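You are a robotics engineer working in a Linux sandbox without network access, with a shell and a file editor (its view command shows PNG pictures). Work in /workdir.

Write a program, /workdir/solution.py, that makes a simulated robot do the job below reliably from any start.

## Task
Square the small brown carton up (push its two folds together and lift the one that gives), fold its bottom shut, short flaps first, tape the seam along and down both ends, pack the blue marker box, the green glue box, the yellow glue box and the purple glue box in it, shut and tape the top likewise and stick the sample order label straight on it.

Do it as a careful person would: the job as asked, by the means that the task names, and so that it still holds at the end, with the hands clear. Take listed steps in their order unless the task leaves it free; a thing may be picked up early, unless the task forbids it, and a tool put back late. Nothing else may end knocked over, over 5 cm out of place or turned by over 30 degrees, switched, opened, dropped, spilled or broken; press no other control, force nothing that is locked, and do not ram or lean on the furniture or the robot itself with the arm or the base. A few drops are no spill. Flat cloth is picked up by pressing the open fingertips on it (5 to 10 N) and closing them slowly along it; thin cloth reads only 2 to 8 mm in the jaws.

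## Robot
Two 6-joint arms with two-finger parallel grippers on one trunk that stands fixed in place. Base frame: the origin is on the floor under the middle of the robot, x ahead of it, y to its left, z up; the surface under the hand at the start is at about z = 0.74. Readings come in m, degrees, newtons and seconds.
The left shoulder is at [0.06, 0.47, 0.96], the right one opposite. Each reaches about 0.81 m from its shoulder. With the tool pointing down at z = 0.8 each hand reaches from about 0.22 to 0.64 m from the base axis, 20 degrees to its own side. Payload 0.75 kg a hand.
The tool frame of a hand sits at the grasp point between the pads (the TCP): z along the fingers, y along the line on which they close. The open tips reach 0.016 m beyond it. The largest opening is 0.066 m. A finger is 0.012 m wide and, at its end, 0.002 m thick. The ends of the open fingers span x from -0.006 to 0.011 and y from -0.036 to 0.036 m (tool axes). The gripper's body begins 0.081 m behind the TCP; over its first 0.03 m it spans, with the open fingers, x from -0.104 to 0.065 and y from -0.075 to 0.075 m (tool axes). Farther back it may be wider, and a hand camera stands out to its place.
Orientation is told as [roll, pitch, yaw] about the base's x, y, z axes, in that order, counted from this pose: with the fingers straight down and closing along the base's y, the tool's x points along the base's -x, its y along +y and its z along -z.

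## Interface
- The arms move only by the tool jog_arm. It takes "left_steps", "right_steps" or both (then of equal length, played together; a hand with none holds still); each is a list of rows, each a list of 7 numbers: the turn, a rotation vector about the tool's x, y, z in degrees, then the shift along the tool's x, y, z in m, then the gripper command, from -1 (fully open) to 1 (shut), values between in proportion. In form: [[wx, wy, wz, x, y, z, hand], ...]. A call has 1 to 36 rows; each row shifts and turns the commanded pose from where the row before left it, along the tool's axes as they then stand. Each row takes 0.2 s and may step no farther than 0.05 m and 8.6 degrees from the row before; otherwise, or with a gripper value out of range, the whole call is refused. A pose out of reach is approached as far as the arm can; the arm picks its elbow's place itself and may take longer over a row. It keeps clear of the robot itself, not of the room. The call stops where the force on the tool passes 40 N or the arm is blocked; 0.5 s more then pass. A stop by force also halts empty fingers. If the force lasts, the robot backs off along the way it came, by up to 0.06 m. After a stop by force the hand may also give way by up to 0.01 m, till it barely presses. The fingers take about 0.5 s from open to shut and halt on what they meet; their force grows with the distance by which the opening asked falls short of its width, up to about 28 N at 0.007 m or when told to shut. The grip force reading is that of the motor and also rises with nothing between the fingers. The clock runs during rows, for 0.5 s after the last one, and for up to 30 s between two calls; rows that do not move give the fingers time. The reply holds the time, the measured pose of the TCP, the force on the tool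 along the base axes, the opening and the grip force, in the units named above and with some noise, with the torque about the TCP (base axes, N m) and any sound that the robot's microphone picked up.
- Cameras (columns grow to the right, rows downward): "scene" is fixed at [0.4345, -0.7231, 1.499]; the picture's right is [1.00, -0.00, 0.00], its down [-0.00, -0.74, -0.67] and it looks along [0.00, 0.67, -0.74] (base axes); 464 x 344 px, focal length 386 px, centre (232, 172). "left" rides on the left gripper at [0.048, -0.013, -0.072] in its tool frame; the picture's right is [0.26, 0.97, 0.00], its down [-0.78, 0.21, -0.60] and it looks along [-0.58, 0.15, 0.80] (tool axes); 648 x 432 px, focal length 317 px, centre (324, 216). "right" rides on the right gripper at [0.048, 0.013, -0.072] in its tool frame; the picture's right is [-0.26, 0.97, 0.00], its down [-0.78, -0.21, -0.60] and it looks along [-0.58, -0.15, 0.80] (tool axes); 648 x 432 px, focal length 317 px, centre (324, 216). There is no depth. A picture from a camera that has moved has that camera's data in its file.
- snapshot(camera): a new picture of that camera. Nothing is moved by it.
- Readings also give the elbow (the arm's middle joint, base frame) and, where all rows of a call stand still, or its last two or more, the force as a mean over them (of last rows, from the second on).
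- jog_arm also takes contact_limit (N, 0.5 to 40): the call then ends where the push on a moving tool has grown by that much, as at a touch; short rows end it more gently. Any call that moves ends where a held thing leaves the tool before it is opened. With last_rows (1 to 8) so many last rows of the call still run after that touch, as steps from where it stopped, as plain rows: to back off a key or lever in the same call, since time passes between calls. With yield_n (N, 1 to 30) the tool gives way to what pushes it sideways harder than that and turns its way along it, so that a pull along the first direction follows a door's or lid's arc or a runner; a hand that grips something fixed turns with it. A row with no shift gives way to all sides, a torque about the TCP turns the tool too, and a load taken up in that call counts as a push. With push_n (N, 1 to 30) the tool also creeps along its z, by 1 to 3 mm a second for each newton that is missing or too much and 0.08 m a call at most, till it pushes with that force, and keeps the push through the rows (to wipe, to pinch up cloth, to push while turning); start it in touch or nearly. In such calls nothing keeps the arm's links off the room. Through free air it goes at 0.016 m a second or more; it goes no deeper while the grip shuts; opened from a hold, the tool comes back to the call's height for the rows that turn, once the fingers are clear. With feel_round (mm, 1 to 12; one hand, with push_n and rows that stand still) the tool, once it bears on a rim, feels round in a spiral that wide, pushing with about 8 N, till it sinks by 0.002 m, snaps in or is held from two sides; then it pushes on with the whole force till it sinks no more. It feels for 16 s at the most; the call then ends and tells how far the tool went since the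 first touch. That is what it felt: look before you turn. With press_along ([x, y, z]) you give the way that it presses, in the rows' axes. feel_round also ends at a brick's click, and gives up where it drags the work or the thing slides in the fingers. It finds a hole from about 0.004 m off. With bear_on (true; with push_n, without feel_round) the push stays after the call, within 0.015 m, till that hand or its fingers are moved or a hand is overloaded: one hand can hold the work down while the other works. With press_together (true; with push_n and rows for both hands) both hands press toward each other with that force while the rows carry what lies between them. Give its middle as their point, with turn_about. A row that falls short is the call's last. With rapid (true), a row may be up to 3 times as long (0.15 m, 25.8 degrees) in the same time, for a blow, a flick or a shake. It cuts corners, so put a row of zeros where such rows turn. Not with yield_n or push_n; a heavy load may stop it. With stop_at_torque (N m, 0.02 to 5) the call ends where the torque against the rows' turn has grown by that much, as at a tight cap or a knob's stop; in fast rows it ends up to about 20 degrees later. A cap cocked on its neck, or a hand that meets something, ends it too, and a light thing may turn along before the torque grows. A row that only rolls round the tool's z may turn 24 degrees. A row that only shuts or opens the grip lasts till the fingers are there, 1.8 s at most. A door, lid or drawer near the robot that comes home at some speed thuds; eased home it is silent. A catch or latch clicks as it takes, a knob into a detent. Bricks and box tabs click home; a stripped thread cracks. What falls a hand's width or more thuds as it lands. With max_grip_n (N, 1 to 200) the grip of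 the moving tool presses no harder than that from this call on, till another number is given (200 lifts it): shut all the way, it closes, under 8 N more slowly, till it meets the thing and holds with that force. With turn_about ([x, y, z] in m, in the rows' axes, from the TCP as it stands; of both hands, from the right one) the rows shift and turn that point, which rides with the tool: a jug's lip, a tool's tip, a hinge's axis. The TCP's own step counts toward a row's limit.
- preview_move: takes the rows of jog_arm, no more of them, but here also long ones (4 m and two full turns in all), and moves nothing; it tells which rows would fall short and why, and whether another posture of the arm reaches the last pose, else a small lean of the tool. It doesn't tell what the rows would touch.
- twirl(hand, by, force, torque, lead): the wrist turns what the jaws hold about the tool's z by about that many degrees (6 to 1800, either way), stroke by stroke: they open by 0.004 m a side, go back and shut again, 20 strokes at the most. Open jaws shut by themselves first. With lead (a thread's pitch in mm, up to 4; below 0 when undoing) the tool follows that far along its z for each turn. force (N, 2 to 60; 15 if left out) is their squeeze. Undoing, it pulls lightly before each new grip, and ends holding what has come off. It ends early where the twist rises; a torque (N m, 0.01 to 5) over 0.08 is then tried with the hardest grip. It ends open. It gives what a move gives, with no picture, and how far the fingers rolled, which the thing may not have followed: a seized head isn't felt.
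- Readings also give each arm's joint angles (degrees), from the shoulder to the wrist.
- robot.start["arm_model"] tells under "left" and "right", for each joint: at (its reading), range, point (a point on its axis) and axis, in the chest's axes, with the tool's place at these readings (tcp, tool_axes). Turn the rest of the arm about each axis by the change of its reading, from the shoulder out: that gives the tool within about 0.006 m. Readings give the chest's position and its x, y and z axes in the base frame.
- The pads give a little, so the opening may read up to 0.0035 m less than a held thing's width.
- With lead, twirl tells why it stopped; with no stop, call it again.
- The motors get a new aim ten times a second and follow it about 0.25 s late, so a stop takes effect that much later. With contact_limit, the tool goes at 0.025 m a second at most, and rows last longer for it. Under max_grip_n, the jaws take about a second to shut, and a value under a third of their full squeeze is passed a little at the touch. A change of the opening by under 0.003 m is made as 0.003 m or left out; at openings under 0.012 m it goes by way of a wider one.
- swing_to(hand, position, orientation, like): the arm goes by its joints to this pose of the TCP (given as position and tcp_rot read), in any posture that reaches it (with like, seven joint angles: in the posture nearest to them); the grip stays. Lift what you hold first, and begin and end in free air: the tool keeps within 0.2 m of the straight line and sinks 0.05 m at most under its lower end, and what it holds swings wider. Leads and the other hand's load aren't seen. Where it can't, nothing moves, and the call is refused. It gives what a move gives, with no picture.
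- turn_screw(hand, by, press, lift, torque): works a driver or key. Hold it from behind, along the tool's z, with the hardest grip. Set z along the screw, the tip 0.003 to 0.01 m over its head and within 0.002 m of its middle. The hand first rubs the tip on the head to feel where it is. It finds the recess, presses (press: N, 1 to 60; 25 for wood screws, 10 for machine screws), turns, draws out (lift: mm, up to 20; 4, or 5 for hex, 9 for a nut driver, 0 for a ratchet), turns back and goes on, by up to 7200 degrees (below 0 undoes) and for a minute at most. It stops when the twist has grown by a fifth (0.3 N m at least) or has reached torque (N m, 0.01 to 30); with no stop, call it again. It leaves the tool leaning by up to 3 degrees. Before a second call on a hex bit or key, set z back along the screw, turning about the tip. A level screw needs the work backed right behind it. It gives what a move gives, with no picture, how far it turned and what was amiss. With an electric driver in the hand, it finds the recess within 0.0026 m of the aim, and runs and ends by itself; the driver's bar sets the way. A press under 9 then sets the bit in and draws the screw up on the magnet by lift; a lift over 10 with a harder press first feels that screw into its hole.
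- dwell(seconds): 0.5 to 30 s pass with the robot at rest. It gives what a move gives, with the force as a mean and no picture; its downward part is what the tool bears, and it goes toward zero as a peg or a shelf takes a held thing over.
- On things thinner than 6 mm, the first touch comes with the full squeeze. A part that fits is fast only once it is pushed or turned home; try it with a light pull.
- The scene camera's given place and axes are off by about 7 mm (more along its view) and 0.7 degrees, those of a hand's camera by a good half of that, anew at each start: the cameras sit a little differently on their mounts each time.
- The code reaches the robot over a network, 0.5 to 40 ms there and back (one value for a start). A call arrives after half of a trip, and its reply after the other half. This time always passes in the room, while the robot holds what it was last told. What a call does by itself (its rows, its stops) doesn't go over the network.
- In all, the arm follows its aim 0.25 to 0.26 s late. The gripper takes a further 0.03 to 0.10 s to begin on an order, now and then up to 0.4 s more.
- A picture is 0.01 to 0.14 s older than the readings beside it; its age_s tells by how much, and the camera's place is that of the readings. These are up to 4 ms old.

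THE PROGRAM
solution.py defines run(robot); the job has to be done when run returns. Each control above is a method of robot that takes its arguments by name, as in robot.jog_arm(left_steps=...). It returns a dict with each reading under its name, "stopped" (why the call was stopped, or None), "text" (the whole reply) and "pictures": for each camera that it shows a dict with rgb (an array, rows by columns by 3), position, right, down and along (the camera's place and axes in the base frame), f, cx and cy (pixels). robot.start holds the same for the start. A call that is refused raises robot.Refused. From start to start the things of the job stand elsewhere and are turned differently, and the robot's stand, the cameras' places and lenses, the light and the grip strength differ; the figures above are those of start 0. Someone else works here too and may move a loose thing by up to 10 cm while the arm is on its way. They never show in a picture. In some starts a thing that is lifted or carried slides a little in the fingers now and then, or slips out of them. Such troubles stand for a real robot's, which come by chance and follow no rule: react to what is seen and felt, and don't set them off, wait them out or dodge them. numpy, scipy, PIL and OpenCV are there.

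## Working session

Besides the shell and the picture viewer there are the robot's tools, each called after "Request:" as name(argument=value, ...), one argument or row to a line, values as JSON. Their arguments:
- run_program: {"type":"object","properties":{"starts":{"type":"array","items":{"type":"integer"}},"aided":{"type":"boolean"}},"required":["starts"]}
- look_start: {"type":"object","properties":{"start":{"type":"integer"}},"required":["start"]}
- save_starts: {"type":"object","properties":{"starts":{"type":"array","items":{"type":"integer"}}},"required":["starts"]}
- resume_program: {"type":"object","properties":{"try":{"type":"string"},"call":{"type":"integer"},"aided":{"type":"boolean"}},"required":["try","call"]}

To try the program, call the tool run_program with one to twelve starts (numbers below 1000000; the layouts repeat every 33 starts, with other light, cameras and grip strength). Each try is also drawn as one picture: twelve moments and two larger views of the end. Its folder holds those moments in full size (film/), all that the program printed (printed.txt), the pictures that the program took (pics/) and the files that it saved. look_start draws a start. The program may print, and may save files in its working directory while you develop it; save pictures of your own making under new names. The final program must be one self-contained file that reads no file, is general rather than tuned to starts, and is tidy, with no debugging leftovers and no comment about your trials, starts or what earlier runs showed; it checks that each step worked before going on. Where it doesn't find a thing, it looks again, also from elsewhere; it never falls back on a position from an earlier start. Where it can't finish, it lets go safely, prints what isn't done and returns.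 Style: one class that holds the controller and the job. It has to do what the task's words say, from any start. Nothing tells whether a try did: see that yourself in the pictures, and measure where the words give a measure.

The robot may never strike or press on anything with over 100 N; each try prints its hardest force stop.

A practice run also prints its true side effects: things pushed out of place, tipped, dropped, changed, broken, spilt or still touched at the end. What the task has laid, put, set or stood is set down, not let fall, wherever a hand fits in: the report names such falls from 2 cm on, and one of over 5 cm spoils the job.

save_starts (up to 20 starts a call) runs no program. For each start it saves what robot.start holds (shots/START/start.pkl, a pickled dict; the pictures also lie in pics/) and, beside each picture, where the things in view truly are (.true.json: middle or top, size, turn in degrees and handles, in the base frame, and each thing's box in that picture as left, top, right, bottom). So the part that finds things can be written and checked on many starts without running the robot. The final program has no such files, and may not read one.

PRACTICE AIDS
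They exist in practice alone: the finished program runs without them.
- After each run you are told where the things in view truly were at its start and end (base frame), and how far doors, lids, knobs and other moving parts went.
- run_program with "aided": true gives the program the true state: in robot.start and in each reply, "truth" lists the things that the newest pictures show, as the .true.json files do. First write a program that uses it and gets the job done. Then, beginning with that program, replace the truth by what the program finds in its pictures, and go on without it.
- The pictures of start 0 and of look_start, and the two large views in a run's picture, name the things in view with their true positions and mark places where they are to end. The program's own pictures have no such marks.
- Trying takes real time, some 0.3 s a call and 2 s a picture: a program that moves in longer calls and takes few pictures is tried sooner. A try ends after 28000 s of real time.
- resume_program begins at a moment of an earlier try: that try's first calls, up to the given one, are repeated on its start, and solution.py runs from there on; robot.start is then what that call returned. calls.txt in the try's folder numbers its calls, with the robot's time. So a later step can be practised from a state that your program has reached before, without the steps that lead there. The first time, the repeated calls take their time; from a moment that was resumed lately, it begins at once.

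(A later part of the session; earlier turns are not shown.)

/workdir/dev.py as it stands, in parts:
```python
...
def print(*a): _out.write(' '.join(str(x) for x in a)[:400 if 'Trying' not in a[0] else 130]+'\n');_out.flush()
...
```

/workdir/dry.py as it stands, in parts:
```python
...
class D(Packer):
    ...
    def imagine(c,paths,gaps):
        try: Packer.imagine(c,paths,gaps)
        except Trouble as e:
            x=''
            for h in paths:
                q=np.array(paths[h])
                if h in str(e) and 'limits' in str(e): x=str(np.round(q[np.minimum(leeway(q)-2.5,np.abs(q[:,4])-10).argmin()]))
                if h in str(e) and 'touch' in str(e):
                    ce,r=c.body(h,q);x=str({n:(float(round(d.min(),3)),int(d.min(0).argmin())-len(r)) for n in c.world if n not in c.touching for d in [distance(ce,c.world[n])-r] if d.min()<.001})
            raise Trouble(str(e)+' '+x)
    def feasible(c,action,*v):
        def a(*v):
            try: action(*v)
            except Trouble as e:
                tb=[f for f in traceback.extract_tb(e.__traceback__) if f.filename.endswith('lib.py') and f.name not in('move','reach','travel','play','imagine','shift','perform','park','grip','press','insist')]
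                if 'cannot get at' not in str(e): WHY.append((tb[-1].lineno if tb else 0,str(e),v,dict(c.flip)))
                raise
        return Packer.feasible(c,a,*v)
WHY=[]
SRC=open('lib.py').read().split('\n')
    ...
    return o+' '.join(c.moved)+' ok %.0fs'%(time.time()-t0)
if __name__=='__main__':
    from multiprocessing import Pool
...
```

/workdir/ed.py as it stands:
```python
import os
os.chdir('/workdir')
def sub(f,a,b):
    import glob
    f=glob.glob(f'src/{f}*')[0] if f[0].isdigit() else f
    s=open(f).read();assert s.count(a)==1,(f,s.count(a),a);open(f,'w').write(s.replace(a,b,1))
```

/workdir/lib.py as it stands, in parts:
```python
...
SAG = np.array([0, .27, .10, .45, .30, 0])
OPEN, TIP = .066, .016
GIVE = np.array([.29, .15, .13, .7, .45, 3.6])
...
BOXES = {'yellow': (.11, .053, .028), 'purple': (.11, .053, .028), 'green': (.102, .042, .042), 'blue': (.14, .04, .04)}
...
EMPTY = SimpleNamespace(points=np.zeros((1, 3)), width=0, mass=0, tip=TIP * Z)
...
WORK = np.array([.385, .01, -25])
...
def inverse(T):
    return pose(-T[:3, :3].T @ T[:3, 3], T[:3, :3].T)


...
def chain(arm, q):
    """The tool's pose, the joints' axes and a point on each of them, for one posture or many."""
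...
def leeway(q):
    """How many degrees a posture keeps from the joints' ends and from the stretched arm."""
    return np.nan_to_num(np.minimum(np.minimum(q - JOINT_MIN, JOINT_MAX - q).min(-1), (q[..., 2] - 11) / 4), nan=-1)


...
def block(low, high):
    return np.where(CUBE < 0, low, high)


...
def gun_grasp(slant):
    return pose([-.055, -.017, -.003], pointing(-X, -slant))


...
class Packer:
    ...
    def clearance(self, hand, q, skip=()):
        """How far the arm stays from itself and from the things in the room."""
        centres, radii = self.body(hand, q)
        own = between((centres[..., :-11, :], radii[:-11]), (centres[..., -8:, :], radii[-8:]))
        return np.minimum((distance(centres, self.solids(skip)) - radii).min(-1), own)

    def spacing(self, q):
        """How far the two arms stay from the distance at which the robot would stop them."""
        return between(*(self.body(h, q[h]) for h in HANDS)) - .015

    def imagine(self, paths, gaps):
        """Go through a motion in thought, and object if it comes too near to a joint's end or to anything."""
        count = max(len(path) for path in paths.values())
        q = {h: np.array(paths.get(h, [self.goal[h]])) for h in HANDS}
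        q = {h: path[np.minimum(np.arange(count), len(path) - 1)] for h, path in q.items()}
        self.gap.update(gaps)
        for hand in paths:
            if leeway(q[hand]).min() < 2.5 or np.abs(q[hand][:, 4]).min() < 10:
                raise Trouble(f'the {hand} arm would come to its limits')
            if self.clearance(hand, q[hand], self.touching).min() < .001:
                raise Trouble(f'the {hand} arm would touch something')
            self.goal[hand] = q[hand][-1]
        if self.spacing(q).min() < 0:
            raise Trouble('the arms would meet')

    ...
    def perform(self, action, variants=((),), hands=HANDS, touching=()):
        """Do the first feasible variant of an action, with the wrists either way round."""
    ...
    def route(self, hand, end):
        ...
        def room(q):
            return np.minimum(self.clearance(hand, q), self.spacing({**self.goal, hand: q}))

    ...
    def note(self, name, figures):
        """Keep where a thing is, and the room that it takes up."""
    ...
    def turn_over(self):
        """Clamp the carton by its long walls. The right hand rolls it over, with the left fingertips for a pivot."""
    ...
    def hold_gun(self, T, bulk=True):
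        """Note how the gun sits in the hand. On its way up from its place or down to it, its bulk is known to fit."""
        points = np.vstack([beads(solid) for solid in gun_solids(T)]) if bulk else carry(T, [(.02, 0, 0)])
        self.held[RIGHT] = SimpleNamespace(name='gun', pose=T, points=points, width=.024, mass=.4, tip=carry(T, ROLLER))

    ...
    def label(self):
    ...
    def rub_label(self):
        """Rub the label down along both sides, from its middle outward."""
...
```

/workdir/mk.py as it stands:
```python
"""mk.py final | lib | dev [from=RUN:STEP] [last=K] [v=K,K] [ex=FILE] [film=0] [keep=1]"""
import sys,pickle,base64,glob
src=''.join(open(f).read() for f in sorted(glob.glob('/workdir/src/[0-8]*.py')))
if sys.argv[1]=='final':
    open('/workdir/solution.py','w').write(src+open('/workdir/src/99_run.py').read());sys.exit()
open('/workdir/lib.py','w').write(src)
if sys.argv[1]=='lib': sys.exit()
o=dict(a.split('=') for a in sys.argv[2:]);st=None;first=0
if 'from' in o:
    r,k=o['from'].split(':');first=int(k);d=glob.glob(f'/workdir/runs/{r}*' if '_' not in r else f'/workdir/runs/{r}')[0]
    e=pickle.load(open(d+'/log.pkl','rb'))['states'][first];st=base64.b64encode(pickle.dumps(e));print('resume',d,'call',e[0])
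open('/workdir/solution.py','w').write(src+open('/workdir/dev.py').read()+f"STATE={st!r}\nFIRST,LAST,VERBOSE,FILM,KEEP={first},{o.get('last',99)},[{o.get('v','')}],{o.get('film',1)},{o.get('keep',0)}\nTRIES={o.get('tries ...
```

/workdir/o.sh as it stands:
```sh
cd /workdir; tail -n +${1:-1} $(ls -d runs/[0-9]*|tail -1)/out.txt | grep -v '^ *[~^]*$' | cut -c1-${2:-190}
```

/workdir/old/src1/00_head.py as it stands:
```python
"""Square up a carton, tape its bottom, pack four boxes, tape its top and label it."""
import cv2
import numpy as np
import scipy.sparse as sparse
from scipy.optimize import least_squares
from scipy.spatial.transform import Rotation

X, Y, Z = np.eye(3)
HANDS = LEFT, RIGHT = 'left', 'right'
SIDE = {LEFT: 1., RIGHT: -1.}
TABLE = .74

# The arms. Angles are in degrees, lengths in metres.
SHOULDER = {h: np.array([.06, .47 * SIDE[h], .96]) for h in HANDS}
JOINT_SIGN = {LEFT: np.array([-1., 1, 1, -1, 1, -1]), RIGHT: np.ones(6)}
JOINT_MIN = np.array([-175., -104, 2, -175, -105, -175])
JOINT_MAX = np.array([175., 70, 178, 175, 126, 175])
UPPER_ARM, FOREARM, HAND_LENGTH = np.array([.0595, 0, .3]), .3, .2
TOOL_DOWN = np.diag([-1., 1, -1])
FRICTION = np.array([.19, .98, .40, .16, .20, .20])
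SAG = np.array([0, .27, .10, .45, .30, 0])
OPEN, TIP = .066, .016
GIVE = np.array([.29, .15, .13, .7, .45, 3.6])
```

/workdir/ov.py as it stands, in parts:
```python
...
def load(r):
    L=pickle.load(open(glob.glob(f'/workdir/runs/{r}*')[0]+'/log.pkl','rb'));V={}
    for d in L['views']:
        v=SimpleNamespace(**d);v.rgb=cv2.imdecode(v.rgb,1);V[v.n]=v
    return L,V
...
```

```bash
cd /workdir && python3 - <<'E'
from ed import *
sub('20','''    def imagine(self, paths, gaps):''','''    def strength(self, hand, q):
        """How much of the shoulder's torque is left over, as a share of it."""
        T, axes, origins = chain(self.arm[hand], q)
        masses = zip((*ARM_MASSES, ARM_MASSES[2] * 0 + (self.held[hand] or EMPTY).mass), (origins[..., 2, :], origins[..., 3, :], T[..., :3, 3], T[..., :3, 3]))
        moment = sum(mass * 9.81 * np.cross(point - origins[..., 1, :], Z) for mass, point in masses)
        return 1 - np.abs(np.sum(moment * axes[..., 1, :], -1)) / SHOULDER_TORQUE

    def imagine(self, paths, gaps):''')
sub('20','''        masses = zip((*ARM_MASSES, ARM_MASSES[2] * 0 + (self.held[hand] or EMPTY).mass), (origins[..., 2, :], origins[..., 3, :], T[..., :3, 3], T[..., :3, 3]))
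        moment = sum(mass * 9.81 * np.cross(point - origins[..., 1, :], Z) for mass, point in masses)
        return 1 - np.abs(np.sum(moment * axes[..., 1, :], -1)) / SHOULDER_TORQUE
''','''        levers = np.stack([origins[..., 2, :], origins[..., 3, :], T[..., :3, 3]], -2) - origins[..., :1, :]
        weights = 9.81 * (ARM_MASSES + (self.held[hand] or EMPTY).mass * Z)
        return 1 - np.abs(np.sum(np.cross(weights @ levers, Z) * axes[..., 1, :], -1)) / SHOULDER_TORQUE
''')
sub('20',"if leeway(q[hand]).min() < 2.5 or np.abs(q[hand][:, 4]).min() < 10:","if leeway(q[hand]).min() < 2.5 or np.abs(q[hand][:, 4]).min() < 10 or self.strength(hand, q[hand]).min() < 0:")
sub('20',"return np.minimum(self.clearance(hand, q), self.spacing({**self.goal, hand: q}))","return np.min([self.clearance(hand, q), self.spacing({**self.goal, hand: q}), .02 + self.strength(hand, q) / 3], 0)")
sub('00','OPEN, TIP = .066, .016','ARM_MASSES, SHOULDER_TORQUE = np.array([1.26, 1.18, .485]), 13.4\nOPEN, TIP = .066, .016')
sub('dry.py',"x=str(np.round(q[np.minimum(leeway(q)-2.5,np.abs(q[:,4])-10).argmin()]))","x='torque' if c.strength(h,q).min()<0 else str(np.round(q[np.minimum(leeway(q)-2.5,np.abs(q[:,4])-10).argmin()]))")
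E
python3 mk.py lib; cat > t_g2.py <<'E'
from dry import *
import dry,sys
def cell(a):
    name,x,y,yaw=a;stance,flaps,fn=JOBS[name]
    c=D(26);c.world={k:c.world[k] for k in('table','stand')};c.stance=stance;c.world['far']=[block([3,3,0],[4,4,1])]
    c.note('carton',[x,y,yaw,90,*flaps,*flaps]);WHY.clear()
    if c.feasible(lambda:fn(c)): return None
    l,w,*_=max(WHY,key=lambda w:w[0]);return l,w
def stroke(c): c.hold_gun(inverse(gun_grasp(54)));c.perform(c.stroke,touching=['carton'])
def pack(c):
    for k,n in enumerate(BOXES): c.note(n,[.35,.42,0]);c.pack(n)
def lab(c):
    c.note('label',[.5,-.4,0]);c.label();c.rub_label()
def turn(c):
    lib.WORK[:]=c.place['carton'][:3];c.turn_over()
JOBS=dict(tapeB=('upended',(52,100),stroke),tapeT=('upright',(52,100),stroke),foldB=('upended',(0,100),D.fold),foldT=('upright',(-19,100),D.fold),turn=('upended',(90,100),turn),
  flare=('upright',(0,0),D.flare),pack=('upright',(-19,-19),pack),creaseT=('upright',(-19,-19),D.crease),creaseB=('upended',(0,0),D.crease),label=('upright',(90,100),lab))
if __name__=='__main__':
    from multiprocessing import Pool
    xs=np.arange(.33,.44,.02);ys=np.arange(-.11,.08,.02);yaws=(-15,-25,-35,-45)
    with Pool(2) as p:
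        for name in sys.argv[1:]:
            R=iter(p.map(cell,[(name,x,y,w) for x in xs for w in yaws for y in ys]));reasons={};print(name,'y -.11..07; yaws',yaws)
            for x in xs: print('%.2f '%x+'  '.join(''.join('#' if r is None else reasons.setdefault((r[0],r[1][:24],'torque' in r[1]),(chr(97+len(reasons)),r[1]))[0] for r in [next(R) for y in ys]) for w in yaws))
            for (l,_,_),(k,w) in list(reasons.items())[:5]: print('  ',k,SRC[l-1].strip()[:50],'|',w[4:80].replace('arm would ',''))
E
OMP_NUM_THREADS=1 python3 t_g2.py tapeB tapeT foldB foldT turn flare pack creaseT label
```

```text
tapeB y -.11..07; yaws (-15, -25, -35, -45)
0.33 aabbbbccaa  adddeaaacc  aaaaaaaeee  aeeaaaaaee
0.35 aabbbccaaa  abbbbbbcca  bbbbbbbbbc  bbbbbbbbfg
0.37 aabbccaaaa  abbbbbccaa  bbbbbbbbcc  bbbbbbbbfh
0.39 aaaccaaaaa  aibbbccaaa  ibbbbbbcca  bbbbbbbfhc
0.41 aaaaaaaaaa  aabcccaaaa  abbbbbccaa  bbbbbbbgcc
0.43 aaaaaaaaaa  aacccaaaaa  abbbcccaaa  abbbbbccca
   a self.reach({**over(.15), **gun(.165, -.015, 78)}) | place is out of reach
   b self.move(gun(.055, .012, 72), speed=.04) | arms would meet 
   c self.reach({**over(.15), **gun(.165, -.015, 78)}) | right come to its limits torque
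   d raise Trouble('the carton would touch something') | carton would touch something
   e self.reach({**over(.15), **gun(.165, -.015, 78)}) | right come to its limits [  40.   16.   66. -174.  -61.  150.]
tapeT y -.11..07; yaws (-15, -25, -35, -45)
0.33 aaaaaaabbb  ccccddeebb  deeeeeddde  ddeeedcccc
0.35 aaaaabbbbb  aaaaaaabbb  aaaaaaaaab  aaaaaaaaaf
0.37 aaaabbbbbe  aaaaaabbbb  aaaaaaaabb  aaaaaaaafg
0.39 haabbbbbee  aaaaabbbbb  aaaaaaabbb  aaaaaaaaib
0.41 ebbbbbbeee  aaaabbbbbe  aaaaaabbbb  aaaaaaafbb
0.43 ebbbbbeeee  aabbbbbbee  aaaaabbbbb  aaaaaafbbb
   a self.move(gun(.055, .012, 72), speed=.04) | arms would meet 
   b self.reach({**over(.15), **gun(.165, -.015, 78)}) | right come to its limits torque
   c raise Trouble('the carton would touch something') | carton would touch something
   d self.reach({**over(.15), **gun(.165, -.015, 78)}) | right come to its limits [  40.   16.   82. -173.  -44.  148.]
   e self.reach({**over(.15), **gun(.165, -.015, 78)}) | place is out of reach
foldB y -.11..07; yaws (-15, -25, -35, -45)
0.33 ##########  abbaccccaa  aaaccccaaa  aaaaaaadee
0.35 ##########  ad########  aaaa######  aaaaaa####
0.37 d#########  aad#######  aaaaa#####  aaaaaaaa##
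0.39 ad########  aaaa######  aaaaaa####  aaaaaaaaa#
0.41 aad#######  aaaaa#####  aaaaaaaa##  aaaaaaaaaa
0.43 aaaa######  aaaaaa####  aaaaaaaaad  aaaaaaaaaa
   a self.reach(at(first, .05)) | place is out of reach
   b self.reach(at(first, .05)) | right come to its limits [  48.  -14.  109. -174.  -66.  161.]
   c self.move(*(at(a) for a in np.linspace(first, 92,  | right come to its limits [ 55.   6. 121.  57.   9. -63.]
   d self.reach(at(first, .05)) | left come to its limits [  37.   33.   46. -160. -103.   87.]
   e raise Trouble('the carton would touch something') | carton would touch something
foldT y -.11..07; yaws (-15, -25, -35, -45)
0.33 ##########  aabbbbbbbb  bbbbbbbbcc  ddaaaeeeee
0.35 ##########  ###abbb###  dbbbbbb###  ddd#######
0.37 ##########  ##########  ddbbbbb###  ddddf#####
0.39 ##########  g#########  dddbbbb###  dddddd####
0.41 ##########  df########  ddddbb####  dddddddf##
0.43 g#########  ddd#######  dddddd####  ddddddddd#
   a self.move(at(75), at(50), at(30), at(30, .04), spe | right arm cannot follow its way
   b self.move(*(at(a) for a in np.linspace(first, 92,  | right arm cannot follow its way
   c self.move(*(at(a) for a in np.linspace(first, 92,  | right come to its limits [ 66.  25. 109. -96.   8. 103.]
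   d self.reach(at(first, .05)) | place is out of reach
   e raise Trouble('the carton would touch something') | carton would touch something
turn y -.11..07; yaws (-15, -25, -35, -45)
0.33 a#########  bbbbbbbbcd  cddcbbbbbb  dddbbbbbbb
0.35 ##########  aaaaaaaaae  bbdddcbbbb  dddddbbbbb
0.37 ##########  a#########  fbbdddcbbb  dddddddfbb
0.39 ##########  ##########  ddfghijkll  dddddddddd
0.41 ##########  hi########  ddddfghij#  dddddddddd
0.43 ##########  ghmi######  ddddddddgh  dddddddddd
   a self.move(*(at(angle, .02) for angle in range(15,  | right arm cannot follow its way
   b self.reach(at(0, .04, .035)) | right touch something {'stand': (-0.016, -12)}
   c self.reach(at(0, .04, .035)) | right come to its limits [ 59.  26. 142. 174.  70.  13.]
   d self.reach(at(0, .04, .035)) | place is out of reach
   e self.move(*(at(angle, .02) for angle in range(15,  | right touch something {'stand': (-0.003, -12)}
flare y -.11..07; yaws (-15, -25, -35, -45)
0.33 ##########  aaaaaaaaaa  aaaaaabccc  bccccdeeee
0.35 ##########  ##########  ######bccc  cccddeeeee
0.37 e########f  ##########  #####bcccd  ccdeeeeeed
0.39 d######fff  ##########  ####bcccce  eeeeeeeee#
0.41 e#####fffe  #########b  e##bccccee  eeeeeeeed#
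0.43 ee##ffffee  e#######bc  eebbcccdee  eeeeeeed##
   a raise Trouble('the carton would touch something') | carton would touch something
   b self.move(at(0), at(12), at(25), at(38), speed=.05 | left come to its limits [  41.   23.   88.   -1.   59. -173.]
   c self.move(at(0), at(12), at(25), at(38), speed=.05 | left arm cannot follow its way
   d self.reach(at(0, .04, .015)) | left come to its limits [  50.   29.   67.   -1.   74. -174.]
   e self.reach(at(0, .04, .015)) | place is out of reach
pack y -.11..07; yaws (-15, -25, -35, -45)
0.33 aaaaa#####  aaaa######  aaab######  aacd######
0.35 aaaaa#####  aaaab#####  aaacd#####  aaaed#####
0.37 aaaaab####  aaaaa#####  aaaab#####  aaaced####
0.39 aaaaaa####  aaaaab####  aaaacd####  aaaacd####
0.41 aaaaaab###  aaaaaad###  aaaaacd###  aaaacbd###
0.43 aaaaaaa###  aaaaaac###  aaaaacbd##  aaaaaced##
   a self.reach(way[0]) | place is out of reach
   b self.move(at(0), speed=.03) | left touch something {'table': (0.001, -57)}
   c self.move(*way[1:], speed=.1) | left come to its limits torque
   d self.reach(at(.005, .24, 3)) | place is out of reach
   e self.move(at(0), speed=.03) | left come to its limits torque
creaseT y -.11..07; yaws (-15, -25, -35, -45)
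0.33 abbbcccccd  efffgggghh  ggghhhhhhh  hhhhhhhhhe
0.35 a#######de  #########i  ##########  ##########
0.37 a######dee  f########h  ##########  ##########
0.39 aa####eeee  a#######hd  #########i  ##########
0.41 aa##eeeeee  a######dee  a#######ih  #########i
0.43 aaeeeeeeee  aa####deee  a######ihd  j#######ih
   a self.move(*(at(.055 * sin(a) - .004 * cos(a), .055 | left arm cannot follow its way
   b self.move(*(at(.055 * sin(a) - .004 * cos(a), .055 | left touch something {'stand': (-0.003, -22)}
   c self.insist(at(.052, -.022), gaps={h: OPEN for h i | left touch something {'stand': (-0.009, -22)}
   d self.reach(at(-.05, .06)) | right come to its limits torque
   e self.reach(at(-.05, .06)) | place is out of reach
label y -.11..07; yaws (-15, -25, -35, -45)
0.33 a#########  ba########  cba#######  ddda######
0.35 ba########  eba#######  dcba######  dddda#####
0.37 bba#######  ebba######  ddcba#####  ddddda####
0.39 ebaa######  cebba#####  dddcba####  ddddddf###
0.41 eebaa#####  ddcbba####  dddddba###  dddddddd##
0.43 ceebaa####  dddcbba###  ddddddca##  dddddddddd
   a self.move(self.rubber(x, y, .001), speed=.04) | left come to its limits torque
   b self.move(self.rubber(.03, 0, .03), self.rubber(.0 | left come to its limits torque
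   c self.reach(self.rubber(.03, .08, .05)) | left come to its limits torque
   d self.reach(self.rubber(.03, .08, .05)) | place is out of reach
   e self.move(self.rubber(.03, 0, .03), self.rubber(.0 | left arm cannot follow its way
```

```bash
cd /workdir && sed -i 's/def stroke(c): c.hold_gun/def stroke(c): c.gap[RIGHT]=0;c.hold_gun/' t_g2.py && OMP_NUM_THREADS=1 python3 t_g2.py tapeB tapeT creaseB
```

```text
tapeB y -.11..07; yaws (-15, -25, -35, -45)
0.33 aa####bbaa  acccdaaabb  aaaaaaaddd  addaaaaadd
0.35 aa###bbaaa  a####efbba  gggefhhhhb  ggggggghij
0.37 aa##bbaaaa  ak###ebbaa  gggglhhhbb  ggggggggim
0.39 aaabbaaaaa  anlo#bbaaa  nggggghbba  gggggggimb
0.41 aaaaaaaaaa  aagbbbaaaa  agggggbbaa  gggggggjbb
0.43 aaaaaaaaaa  aabbbaaaaa  agggbbbaaa  agggggbbba
   a self.reach({**over(.15), **gun(.165, -.015, 78)}) | place is out of reach
   b self.reach({**over(.15), **gun(.165, -.015, 78)}) | right come to its limits torque
   c raise Trouble('the carton would touch something') | carton would touch something
   d self.reach({**over(.15), **gun(.165, -.015, 78)}) | right come to its limits [  40.   16.   66. -174.  -61.  150.]
   e self.move(gun(-.143, .01, 45), speed=.03, pushes={ | right come to its limits torque
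tapeT y -.11..07; yaws (-15, -25, -35, -45)
0.33 aaaaaaabbb  ccccddeebb  deeeeeddde  ddeeedcccc
0.35 fffffbbbbb  ffffghibbb  jjhhiiikkb  jjjjjkkkkl
0.37 ####bbbbbe  m###ghbbbb  jjjhiiikbb  jjjjjjjkln
0.39 o##bbbbbee  jm###bbbbb  jjjjmiibbb  jjjjjjjjpb
0.41 ebbbbbbeee  jjm#bbbbbe  jjjjjjbbbb  jjjjjjjlbb
0.43 ebbbbbeeee  jjbbbbbbee  jjjjjbbbbb  jjjjjjlbbb
   a self.move(gun(-.143, -.008, 42), speed=.03, pushes | right touch something {'stand': (0.0, -34)}
   b self.reach({**over(.15), **gun(.165, -.015, 78)}) | right come to its limits torque
   c raise Trouble('the carton would touch something') | carton would touch something
   d self.reach({**over(.15), **gun(.165, -.015, 78)}) | right come to its limits [  40.   16.   82. -173.  -44.  148.]
   e self.reach({**over(.15), **gun(.165, -.015, 78)}) | place is out of reach
creaseB y -.11..07; yaws (-15, -25, -35, -45)
0.33 ab######cd  bddeeeeccc  eecccccccc  ccccccccdd
0.35 ab#####cdd  b########c  f#########  ##########
0.37 dbf###cddd  bb######cc  b########c  ##########
0.39 dbb##ddddd  bb#####ccd  b#######cc  b#########
0.41 dbbddddddd  bbf##ccddd  bb#####ccc  b########c
0.43 dddddddddd  bbb#ccdddd  bb####cccd  bb######cc
   a self.reach(at(-.05, .06)) | left touch something {}
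   b self.move(*(at(.055 * sin(a) - .004 * cos(a), .055 | left arm cannot follow its way
   c self.move(*(at(.055 * sin(a) - .004 * cos(a), .055 | right arm cannot follow its way
   d self.reach(at(-.05, .06)) | place is out of reach
   e self.move(*(at(.055 * sin(a) - .004 * cos(a), .055 | right come to its limits [  45.   27.   74. -173.  -62.  157.]
```

```bash
cd /workdir && python3 - <<'E'
from dry import *
for s in range(33):
    try: c=D(s)
    except Trouble as e: print(s,e);continue
    real=os.path.exists(f'/tmp/sv{s}.pkl') or s in pickle.load(open('layouts.pkl','rb'))
    print(s,'*' if real else ' ','edge %.2f'%c.table[0,0],'carton %.2f %.2f %.0f'%tuple(c.place['carton'][:3]),'label %.2f %.2f %.0f'%tuple(c.place['label']),'gun %.2f %.2f %.0f'%tuple(c.place['gun']),'leaf %.2f'%c.world['leaflet'][0][:,0].min() if real else '',end=' | ' if s%2==0 else '\n')
E
```

```text
0 * edge 0.12 carton 0.32 -0.12 -93 label 0.51 -0.39 8 gun 0.40 -0.56 4 leaf 0.59 | 1 * edge 0.19 carton 0.42 -0.14 -62 label 0.52 -0.43 -4 gun 0.46 -0.59 -7 leaf 0.64
2   edge 0.14 carton 0.35 -0.02 -77 label 0.38 -0.29 -8 gun 0.45 -0.58 0  | 3 * edge 0.13 carton 0.35 -0.12 -75 label 0.48 -0.38 9 gun 0.39 -0.53 0 leaf 0.66
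4 no carton
5 * edge 0.19 carton 0.37 -0.01 -75 label 0.39 -0.28 4 gun 0.48 -0.48 17 leaf 0.63
6 * edge 0.13 carton 0.32 -0.09 -79 label 0.44 -0.35 7 gun 0.45 -0.53 13 leaf 0.60 | 7 * edge 0.19 carton 0.38 0.04 -90 label 0.47 -0.26 0 gun 0.39 -0.40 10 leaf 0.63
8   edge 0.25 carton 0.48 -0.01 -90 label 0.57 -0.31 0 gun 0.45 -0.58 0  | 9   edge 0.16 carton 0.38 -0.01 -90 label 0.47 -0.31 0 gun 0.45 -0.58 0 
10 * edge 0.23 carton 0.51 -0.09 -90 label 0.48 -0.38 -13 gun 0.49 -0.58 -2 leaf 0.63 | 11   edge 0.22 carton 0.47 -0.07 -76 label 0.52 -0.33 -6 gun 0.45 -0.58 0 
12   edge 0.25 carton 0.48 -0.06 -90 label 0.57 -0.36 0 gun 0.45 -0.58 0  | 13 * edge 0.29 carton 0.48 -0.01 -90 label 0.57 -0.31 0 gun 0.49 -0.45 10 leaf 0.74
14   edge 0.13 carton 0.33 -0.14 -99 label 0.50 -0.38 6 gun 0.45 -0.58 0  | 15 * edge 0.28 carton 0.43 -0.04 -75 label 0.63 -0.34 24 gun 0.56 -0.52 5 leaf 0.70
16   edge 0.18 carton 0.39 -0.07 -86 label 0.45 -0.39 13 gun 0.45 -0.58 0  | 17   edge 0.30 carton 0.48 -0.06 -90 label 0.57 -0.36 0 gun 0.45 -0.58 0 
18 * edge 0.24 carton 0.43 -0.17 -108 label 0.59 -0.38 -35 gun 0.56 -0.59 -11 leaf 0.67 | 19 * edge 0.33 carton 0.50 -0.02 -90 label 0.69 -0.28 15 gun 0.63 -0.44 -6 leaf 0.73
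20 * edge 0.19 carton 0.38 0.03 -89 label 0.36 -0.25 -3 gun 0.41 -0.40 -3 leaf 0.55 | 21   edge 0.19 carton 0.38 -0.11 -90 label 0.47 -0.41 0 gun 0.45 -0.58 0 
22   edge 0.16 carton 0.38 0.04 -90 label 0.47 -0.26 0 gun 0.45 -0.58 0  | 23   edge 0.23 carton 0.45 -0.12 -102 label 0.62 -0.34 -13 gun 0.45 -0.58 0 
24   edge 0.16 carton 0.38 -0.09 -78 label 0.51 -0.34 11 gun 0.45 -0.58 0  | 25   edge 0.15 carton 0.33 -0.10 -84 label 0.54 -0.38 -24 gun 0.45 -0.58 0 
26 * edge 0.34 carton 0.49 -0.13 -84 label 0.64 -0.39 11 gun 0.53 -0.53 2 leaf 0.82 | 27 * edge 0.14 carton 0.41 -0.13 -115 label 0.49 -0.40 -2 gun 0.41 -0.58 11 leaf 0.58
28   edge 0.18 carton 0.36 -0.06 -85 label 0.37 -0.33 -14 gun 0.45 -0.58 0  | 29   edge 0.14 carton 0.32 -0.02 -96 label 0.51 -0.29 10 gun 0.45 -0.58 0 
30   edge 0.23 carton 0.43 -0.06 -90 label 0.53 -0.36 0 gun 0.45 -0.58 0  | 31   edge 0.21 carton 0.38 -0.06 -90 label 0.47 -0.36 0 gun 0.45 -0.58 0 
32 * edge 0.24 carton 0.42 -0.02 -123 label 0.56 -0.29 -1 gun 0.47 -0.49 17 leaf 0.66 | 
```

```bash
cd /workdir && sed -i 's/np.array(\[1.26, 1.18, .485\]), 13.4/np.array([1.26, 1.18, .485]), 14./' src/00_head.py && python3 mk.py dev from=083_start39:8 last=9 v=8,9 tries=1
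```

```text
resume /workdir/runs/083_start39 call 292
```

Request:
resume_program(
  try="083_start39",
  call=292,
  aided=true,
)

```text
start 39: the program ran to its end; ended at 640 s after 52 calls; force stops 0; side effects: none; picture: runs/086_start39/film.png
truly, at the start (base frame, m): small brown carton middle [0.308, -0.011, 0.742], turned -79.0 degrees; blue marker box middle [0.537, 0.167, 0.76], turned -83.0 degrees; small brown carton inside top [0.265, -0.02, 0.828], turned -79.0 degrees; green glue box middle [0.481, 0.433, 0.761], turned 70.0 degrees; yellow glue box middle [0.326, 0.203, 0.754], turned -54.0 degrees; purple glue box middle [0.312, 0.34, 0.754], turned -74.0 degrees; sample order label middle [0.44, -0.351, 0.815], turned -83.0 degrees; small brown carton left wall middle [0.301, 0.024, 0.749], turned to 2.0 degrees (shut 90.0, open 0.0); small brown carton front top flap middle [0.4, 0.008, 0.742], turned to 0.0 degrees (shut 90.0, open 0.0); small brown carton left top flap middle [0.39, 0.042, 0.749], turned to 0.0 degrees (shut 90.0, open 0.0); small brown carton back wall middle [0.342, -0.177, 0.752], turned to 178.0 degrees (shut 90.0, open 0.0); small brown carton back top flap middle [0.434, -0.159, 0.752], turned to 0.0 degrees (shut 90.0, open 0.0); small brown carton left bottom flap middle [0.213, 0.006, 0.749], turned to 0.0 degrees (shut 90.0, open 0.0); small brown carton front bottom flap middle [0.216, -0.029, 0.742], turned to 0.0 degrees (shut 90.0, open 0.0); small brown carton back bottom flap middle [0.25, -0.196, 0.752], turned to 0.0 degrees (shut 90.0, open 0.0); label feeder middle [0.466, -0.348, 0.777], turned -83.0 degrees
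truly, at the end (base frame, m): small brown carton middle [0.364, -0.085, 0.801], turned 151.0 degrees; blue marker box middle [0.547, 0.492, 0.76], turned -91.0 degrees; small brown carton inside top [0.405, -0.011, 0.752], turned 151.0 degrees; green glue box middle [0.305, 0.533, 0.761], turned -1.0 degrees; yellow glue box middle [0.468, 0.514, 0.754], turned -91.0 degrees; purple glue box middle [0.346, 0.456, 0.754], turned 0.0 degrees; sample order label middle [0.44, -0.351, 0.815], turned -83.0 degrees; small brown carton front top flap middle [0.362, -0.089, 0.894], turned to -13.6 degrees (shut 90.0, open 0.0); small brown carton right top flap middle [0.289, 0.06, 0.885], turned to -13.7 degrees (shut 90.0, open 0.0); small brown carton back top flap middle [0.451, 0.088, 0.883], turned to -19.8 degrees (shut 90.0, open 0.0); small brown carton left top flap middle [0.523, -0.067, 0.885], turned to -16.6 degrees (shut 90.0, open 0.0); small brown carton right wall middle [0.296, 0.051, 0.797], turned to 87.7 degrees (shut 90.0, open 0.0); small brown carton back wall middle [0.442, 0.071, 0.792], turned to 92.3 degrees (shut 90.0, open 0.0); small brown carton left wall middle [0.51, -0.065, 0.797], turned to 87.7 degrees (shut 90.0, open 0.0); label feeder middle [0.466, -0.348, 0.777], turned -83.0 degrees; small brown carton front bottom flap middle [0.384, -0.049, 0.746], turned to 87.0 degrees (shut 90.0, open 0.0)
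truly, parts that move: small brown carton left wall turns from 90 (shut) to 0 (open) degrees: 2 at the start, 2 to 132.8 on the way, 87.7 at the end; small brown carton front top flap turns from 90 (shut) to 0 (open) degrees: 0 at the start, -29.5 to 2.5 on the way, -13.6 at the end; small brown carton left top flap turns from 90 (shut) to 0 (open) degrees: 0 at the start, -34.7 to 0 on the way, -16.6 at the end; small brown carton back wall turns from 90 (shut) to 0 (open) degrees: 178 at the start, 47.2 to 178 on the way, 92.3 at the end; small brown carton back top flap turns from 90 (shut) to 0 (open) degrees: 0 at the start, -40 to 2 on the way, -19.8 at the end; small brown carton left bottom flap turns from 90 (shut) to 0 (open) degrees: 0 at the start, -0.3 to 172 on the way, 99.4 at the end; small brown carton front bottom flap turns from 90 (shut) to 0 (open) degrees: 0 at the start, -1.5 to 90.6 on the way, 87 at the end; small brown carton back bottom flap turns from 90 (shut) to 0 (open) degrees: 0 at the start, 0 to 90.6 on the way, 87.1 at the end
```

```bash
cd /workdir && ./o.sh | head -40
```

```text
== 8 turn the carton over n292 t550
  do action [0] [0, 1]
  conf 296 carton (2,-1,1) 61 10
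[298]  L(438,97,871) e(15,-14,22) F(1,1,1) g0| R(340,-92,847) e(1,0,-1) F(-2,-3,3) g66| BB87 FB87 LB103 LW88 
[303]  L(421,110,848) e(0,4,0) F(5,2,-3) g0| R(340,-86,848) e(-1,0,0) F(-4,-7,5) g66| BB87 FB87 LB103 LW88 
[306]  L(423,106,871) e(2,0,2) F(9,10,-3) g0| R(339,-87,864) e(-2,-1,-4) F(-3,-10,-7) g66| BB87 FB87 LW88 
[309]  L(447,96,865) e(18,-8,18) F(-1,13,3) g0| R(341,-85,848) e(0,0,1) F(-7,-12,4) g66| B(364,-76,818) y150 t84 BB87 LW88 
[311]  L(448,95,845) e(19,-9,19) F(0,14,4) g0| R(342,-85,826) e(1,-1,0) F(-7,-13,4) g66| B(361,-75,799) y151 t85 BB87 LW88 
[314]  L(455,123,879) e(11,-14,12) F(6,-3,-3) g0| R(325,-116,865) e(-1,0,-2) F(2,1,-6) g66| B(359,-78,792) y151 t87 BB87 LW88 
  see 318 carton  (393,5,-28,91,-4,-2,-2,-6) moved(8,-5,-3) err(-4,5,1) 0.88 243
[319] end B(359,-78,792) y151 t87 FB87 LW88 RB100 
== 9 spread the top flaps n319 t601
  do action [] [0, 0]
  conf 322 carton (-1,-7,0) 97 3
[324]  L(448,84,947) e(10,-13,20) F(1,-2,2) g66| R(343,-85,927) e(0,-1,0) F(1,0,3) g66| B(359,-78,792) y151 t87 BB87 FB87 LB100 LW88 
[326]  L(475,134,930) e(5,-23,21) F(3,-9,2) g66| R(314,-142,913) e(3,4,4) F(6,10,2) g66| B(353,-87,792) y151 t87 BB87 BT-40 FB87 FT-29 LB99 LW88 
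[329]  L(466,118,981) e(10,-12,17) F(-1,0,-4) g66| R(325,-117,960) e(0,1,-5) F(0,-1,-3) g66| B(355,-83,801) y152 t93 BT-20 FB87 FT-14 LB99 LW88 RB100 
  do action [] [0, 0]
  conf 332 carton (-2,-8,1) 99 9
[334]  L(282,57,941) e(11,-11,18) F(0,-1,3) g66| R(513,-67,923) e(2,-1,2) F(0,0,2) g66| B(355,-83,801) y152 t93 BT-20 FB87 FT-14 LB99 LW88 RB100 
[336]  L(229,87,926) e(15,-13,21) F(4,-6,4) g66| R(564,-89,913) e(-5,7,9) F(-8,-3,4) g66| B(365,-85,801) y152 t93 BT-20 FT-14 LB99 LT-33 LW88 RB100 RT-29 
[339]  L(250,77,973) e(10,-9,13) F(0,1,-3) g66| R(543,-84,952) e(-1,-2,-6) F(0,-1,-4) g66| B(364,-85,801) y151 t93 BT-20 FT-14 LB99 LT-17 LW88 RB100 RT-14 
  see 343 carton  (400,-2,-28,91,-10,-18,-23,-16) moved(7,-6,0) err(-3,5,1) 0.76 195 0.76 194
[344] end B(364,-85,801) y151 t93 BT-20 FB87 FT-14 LT-17 LW88 RT-14 
time 639.7 calls 344
```

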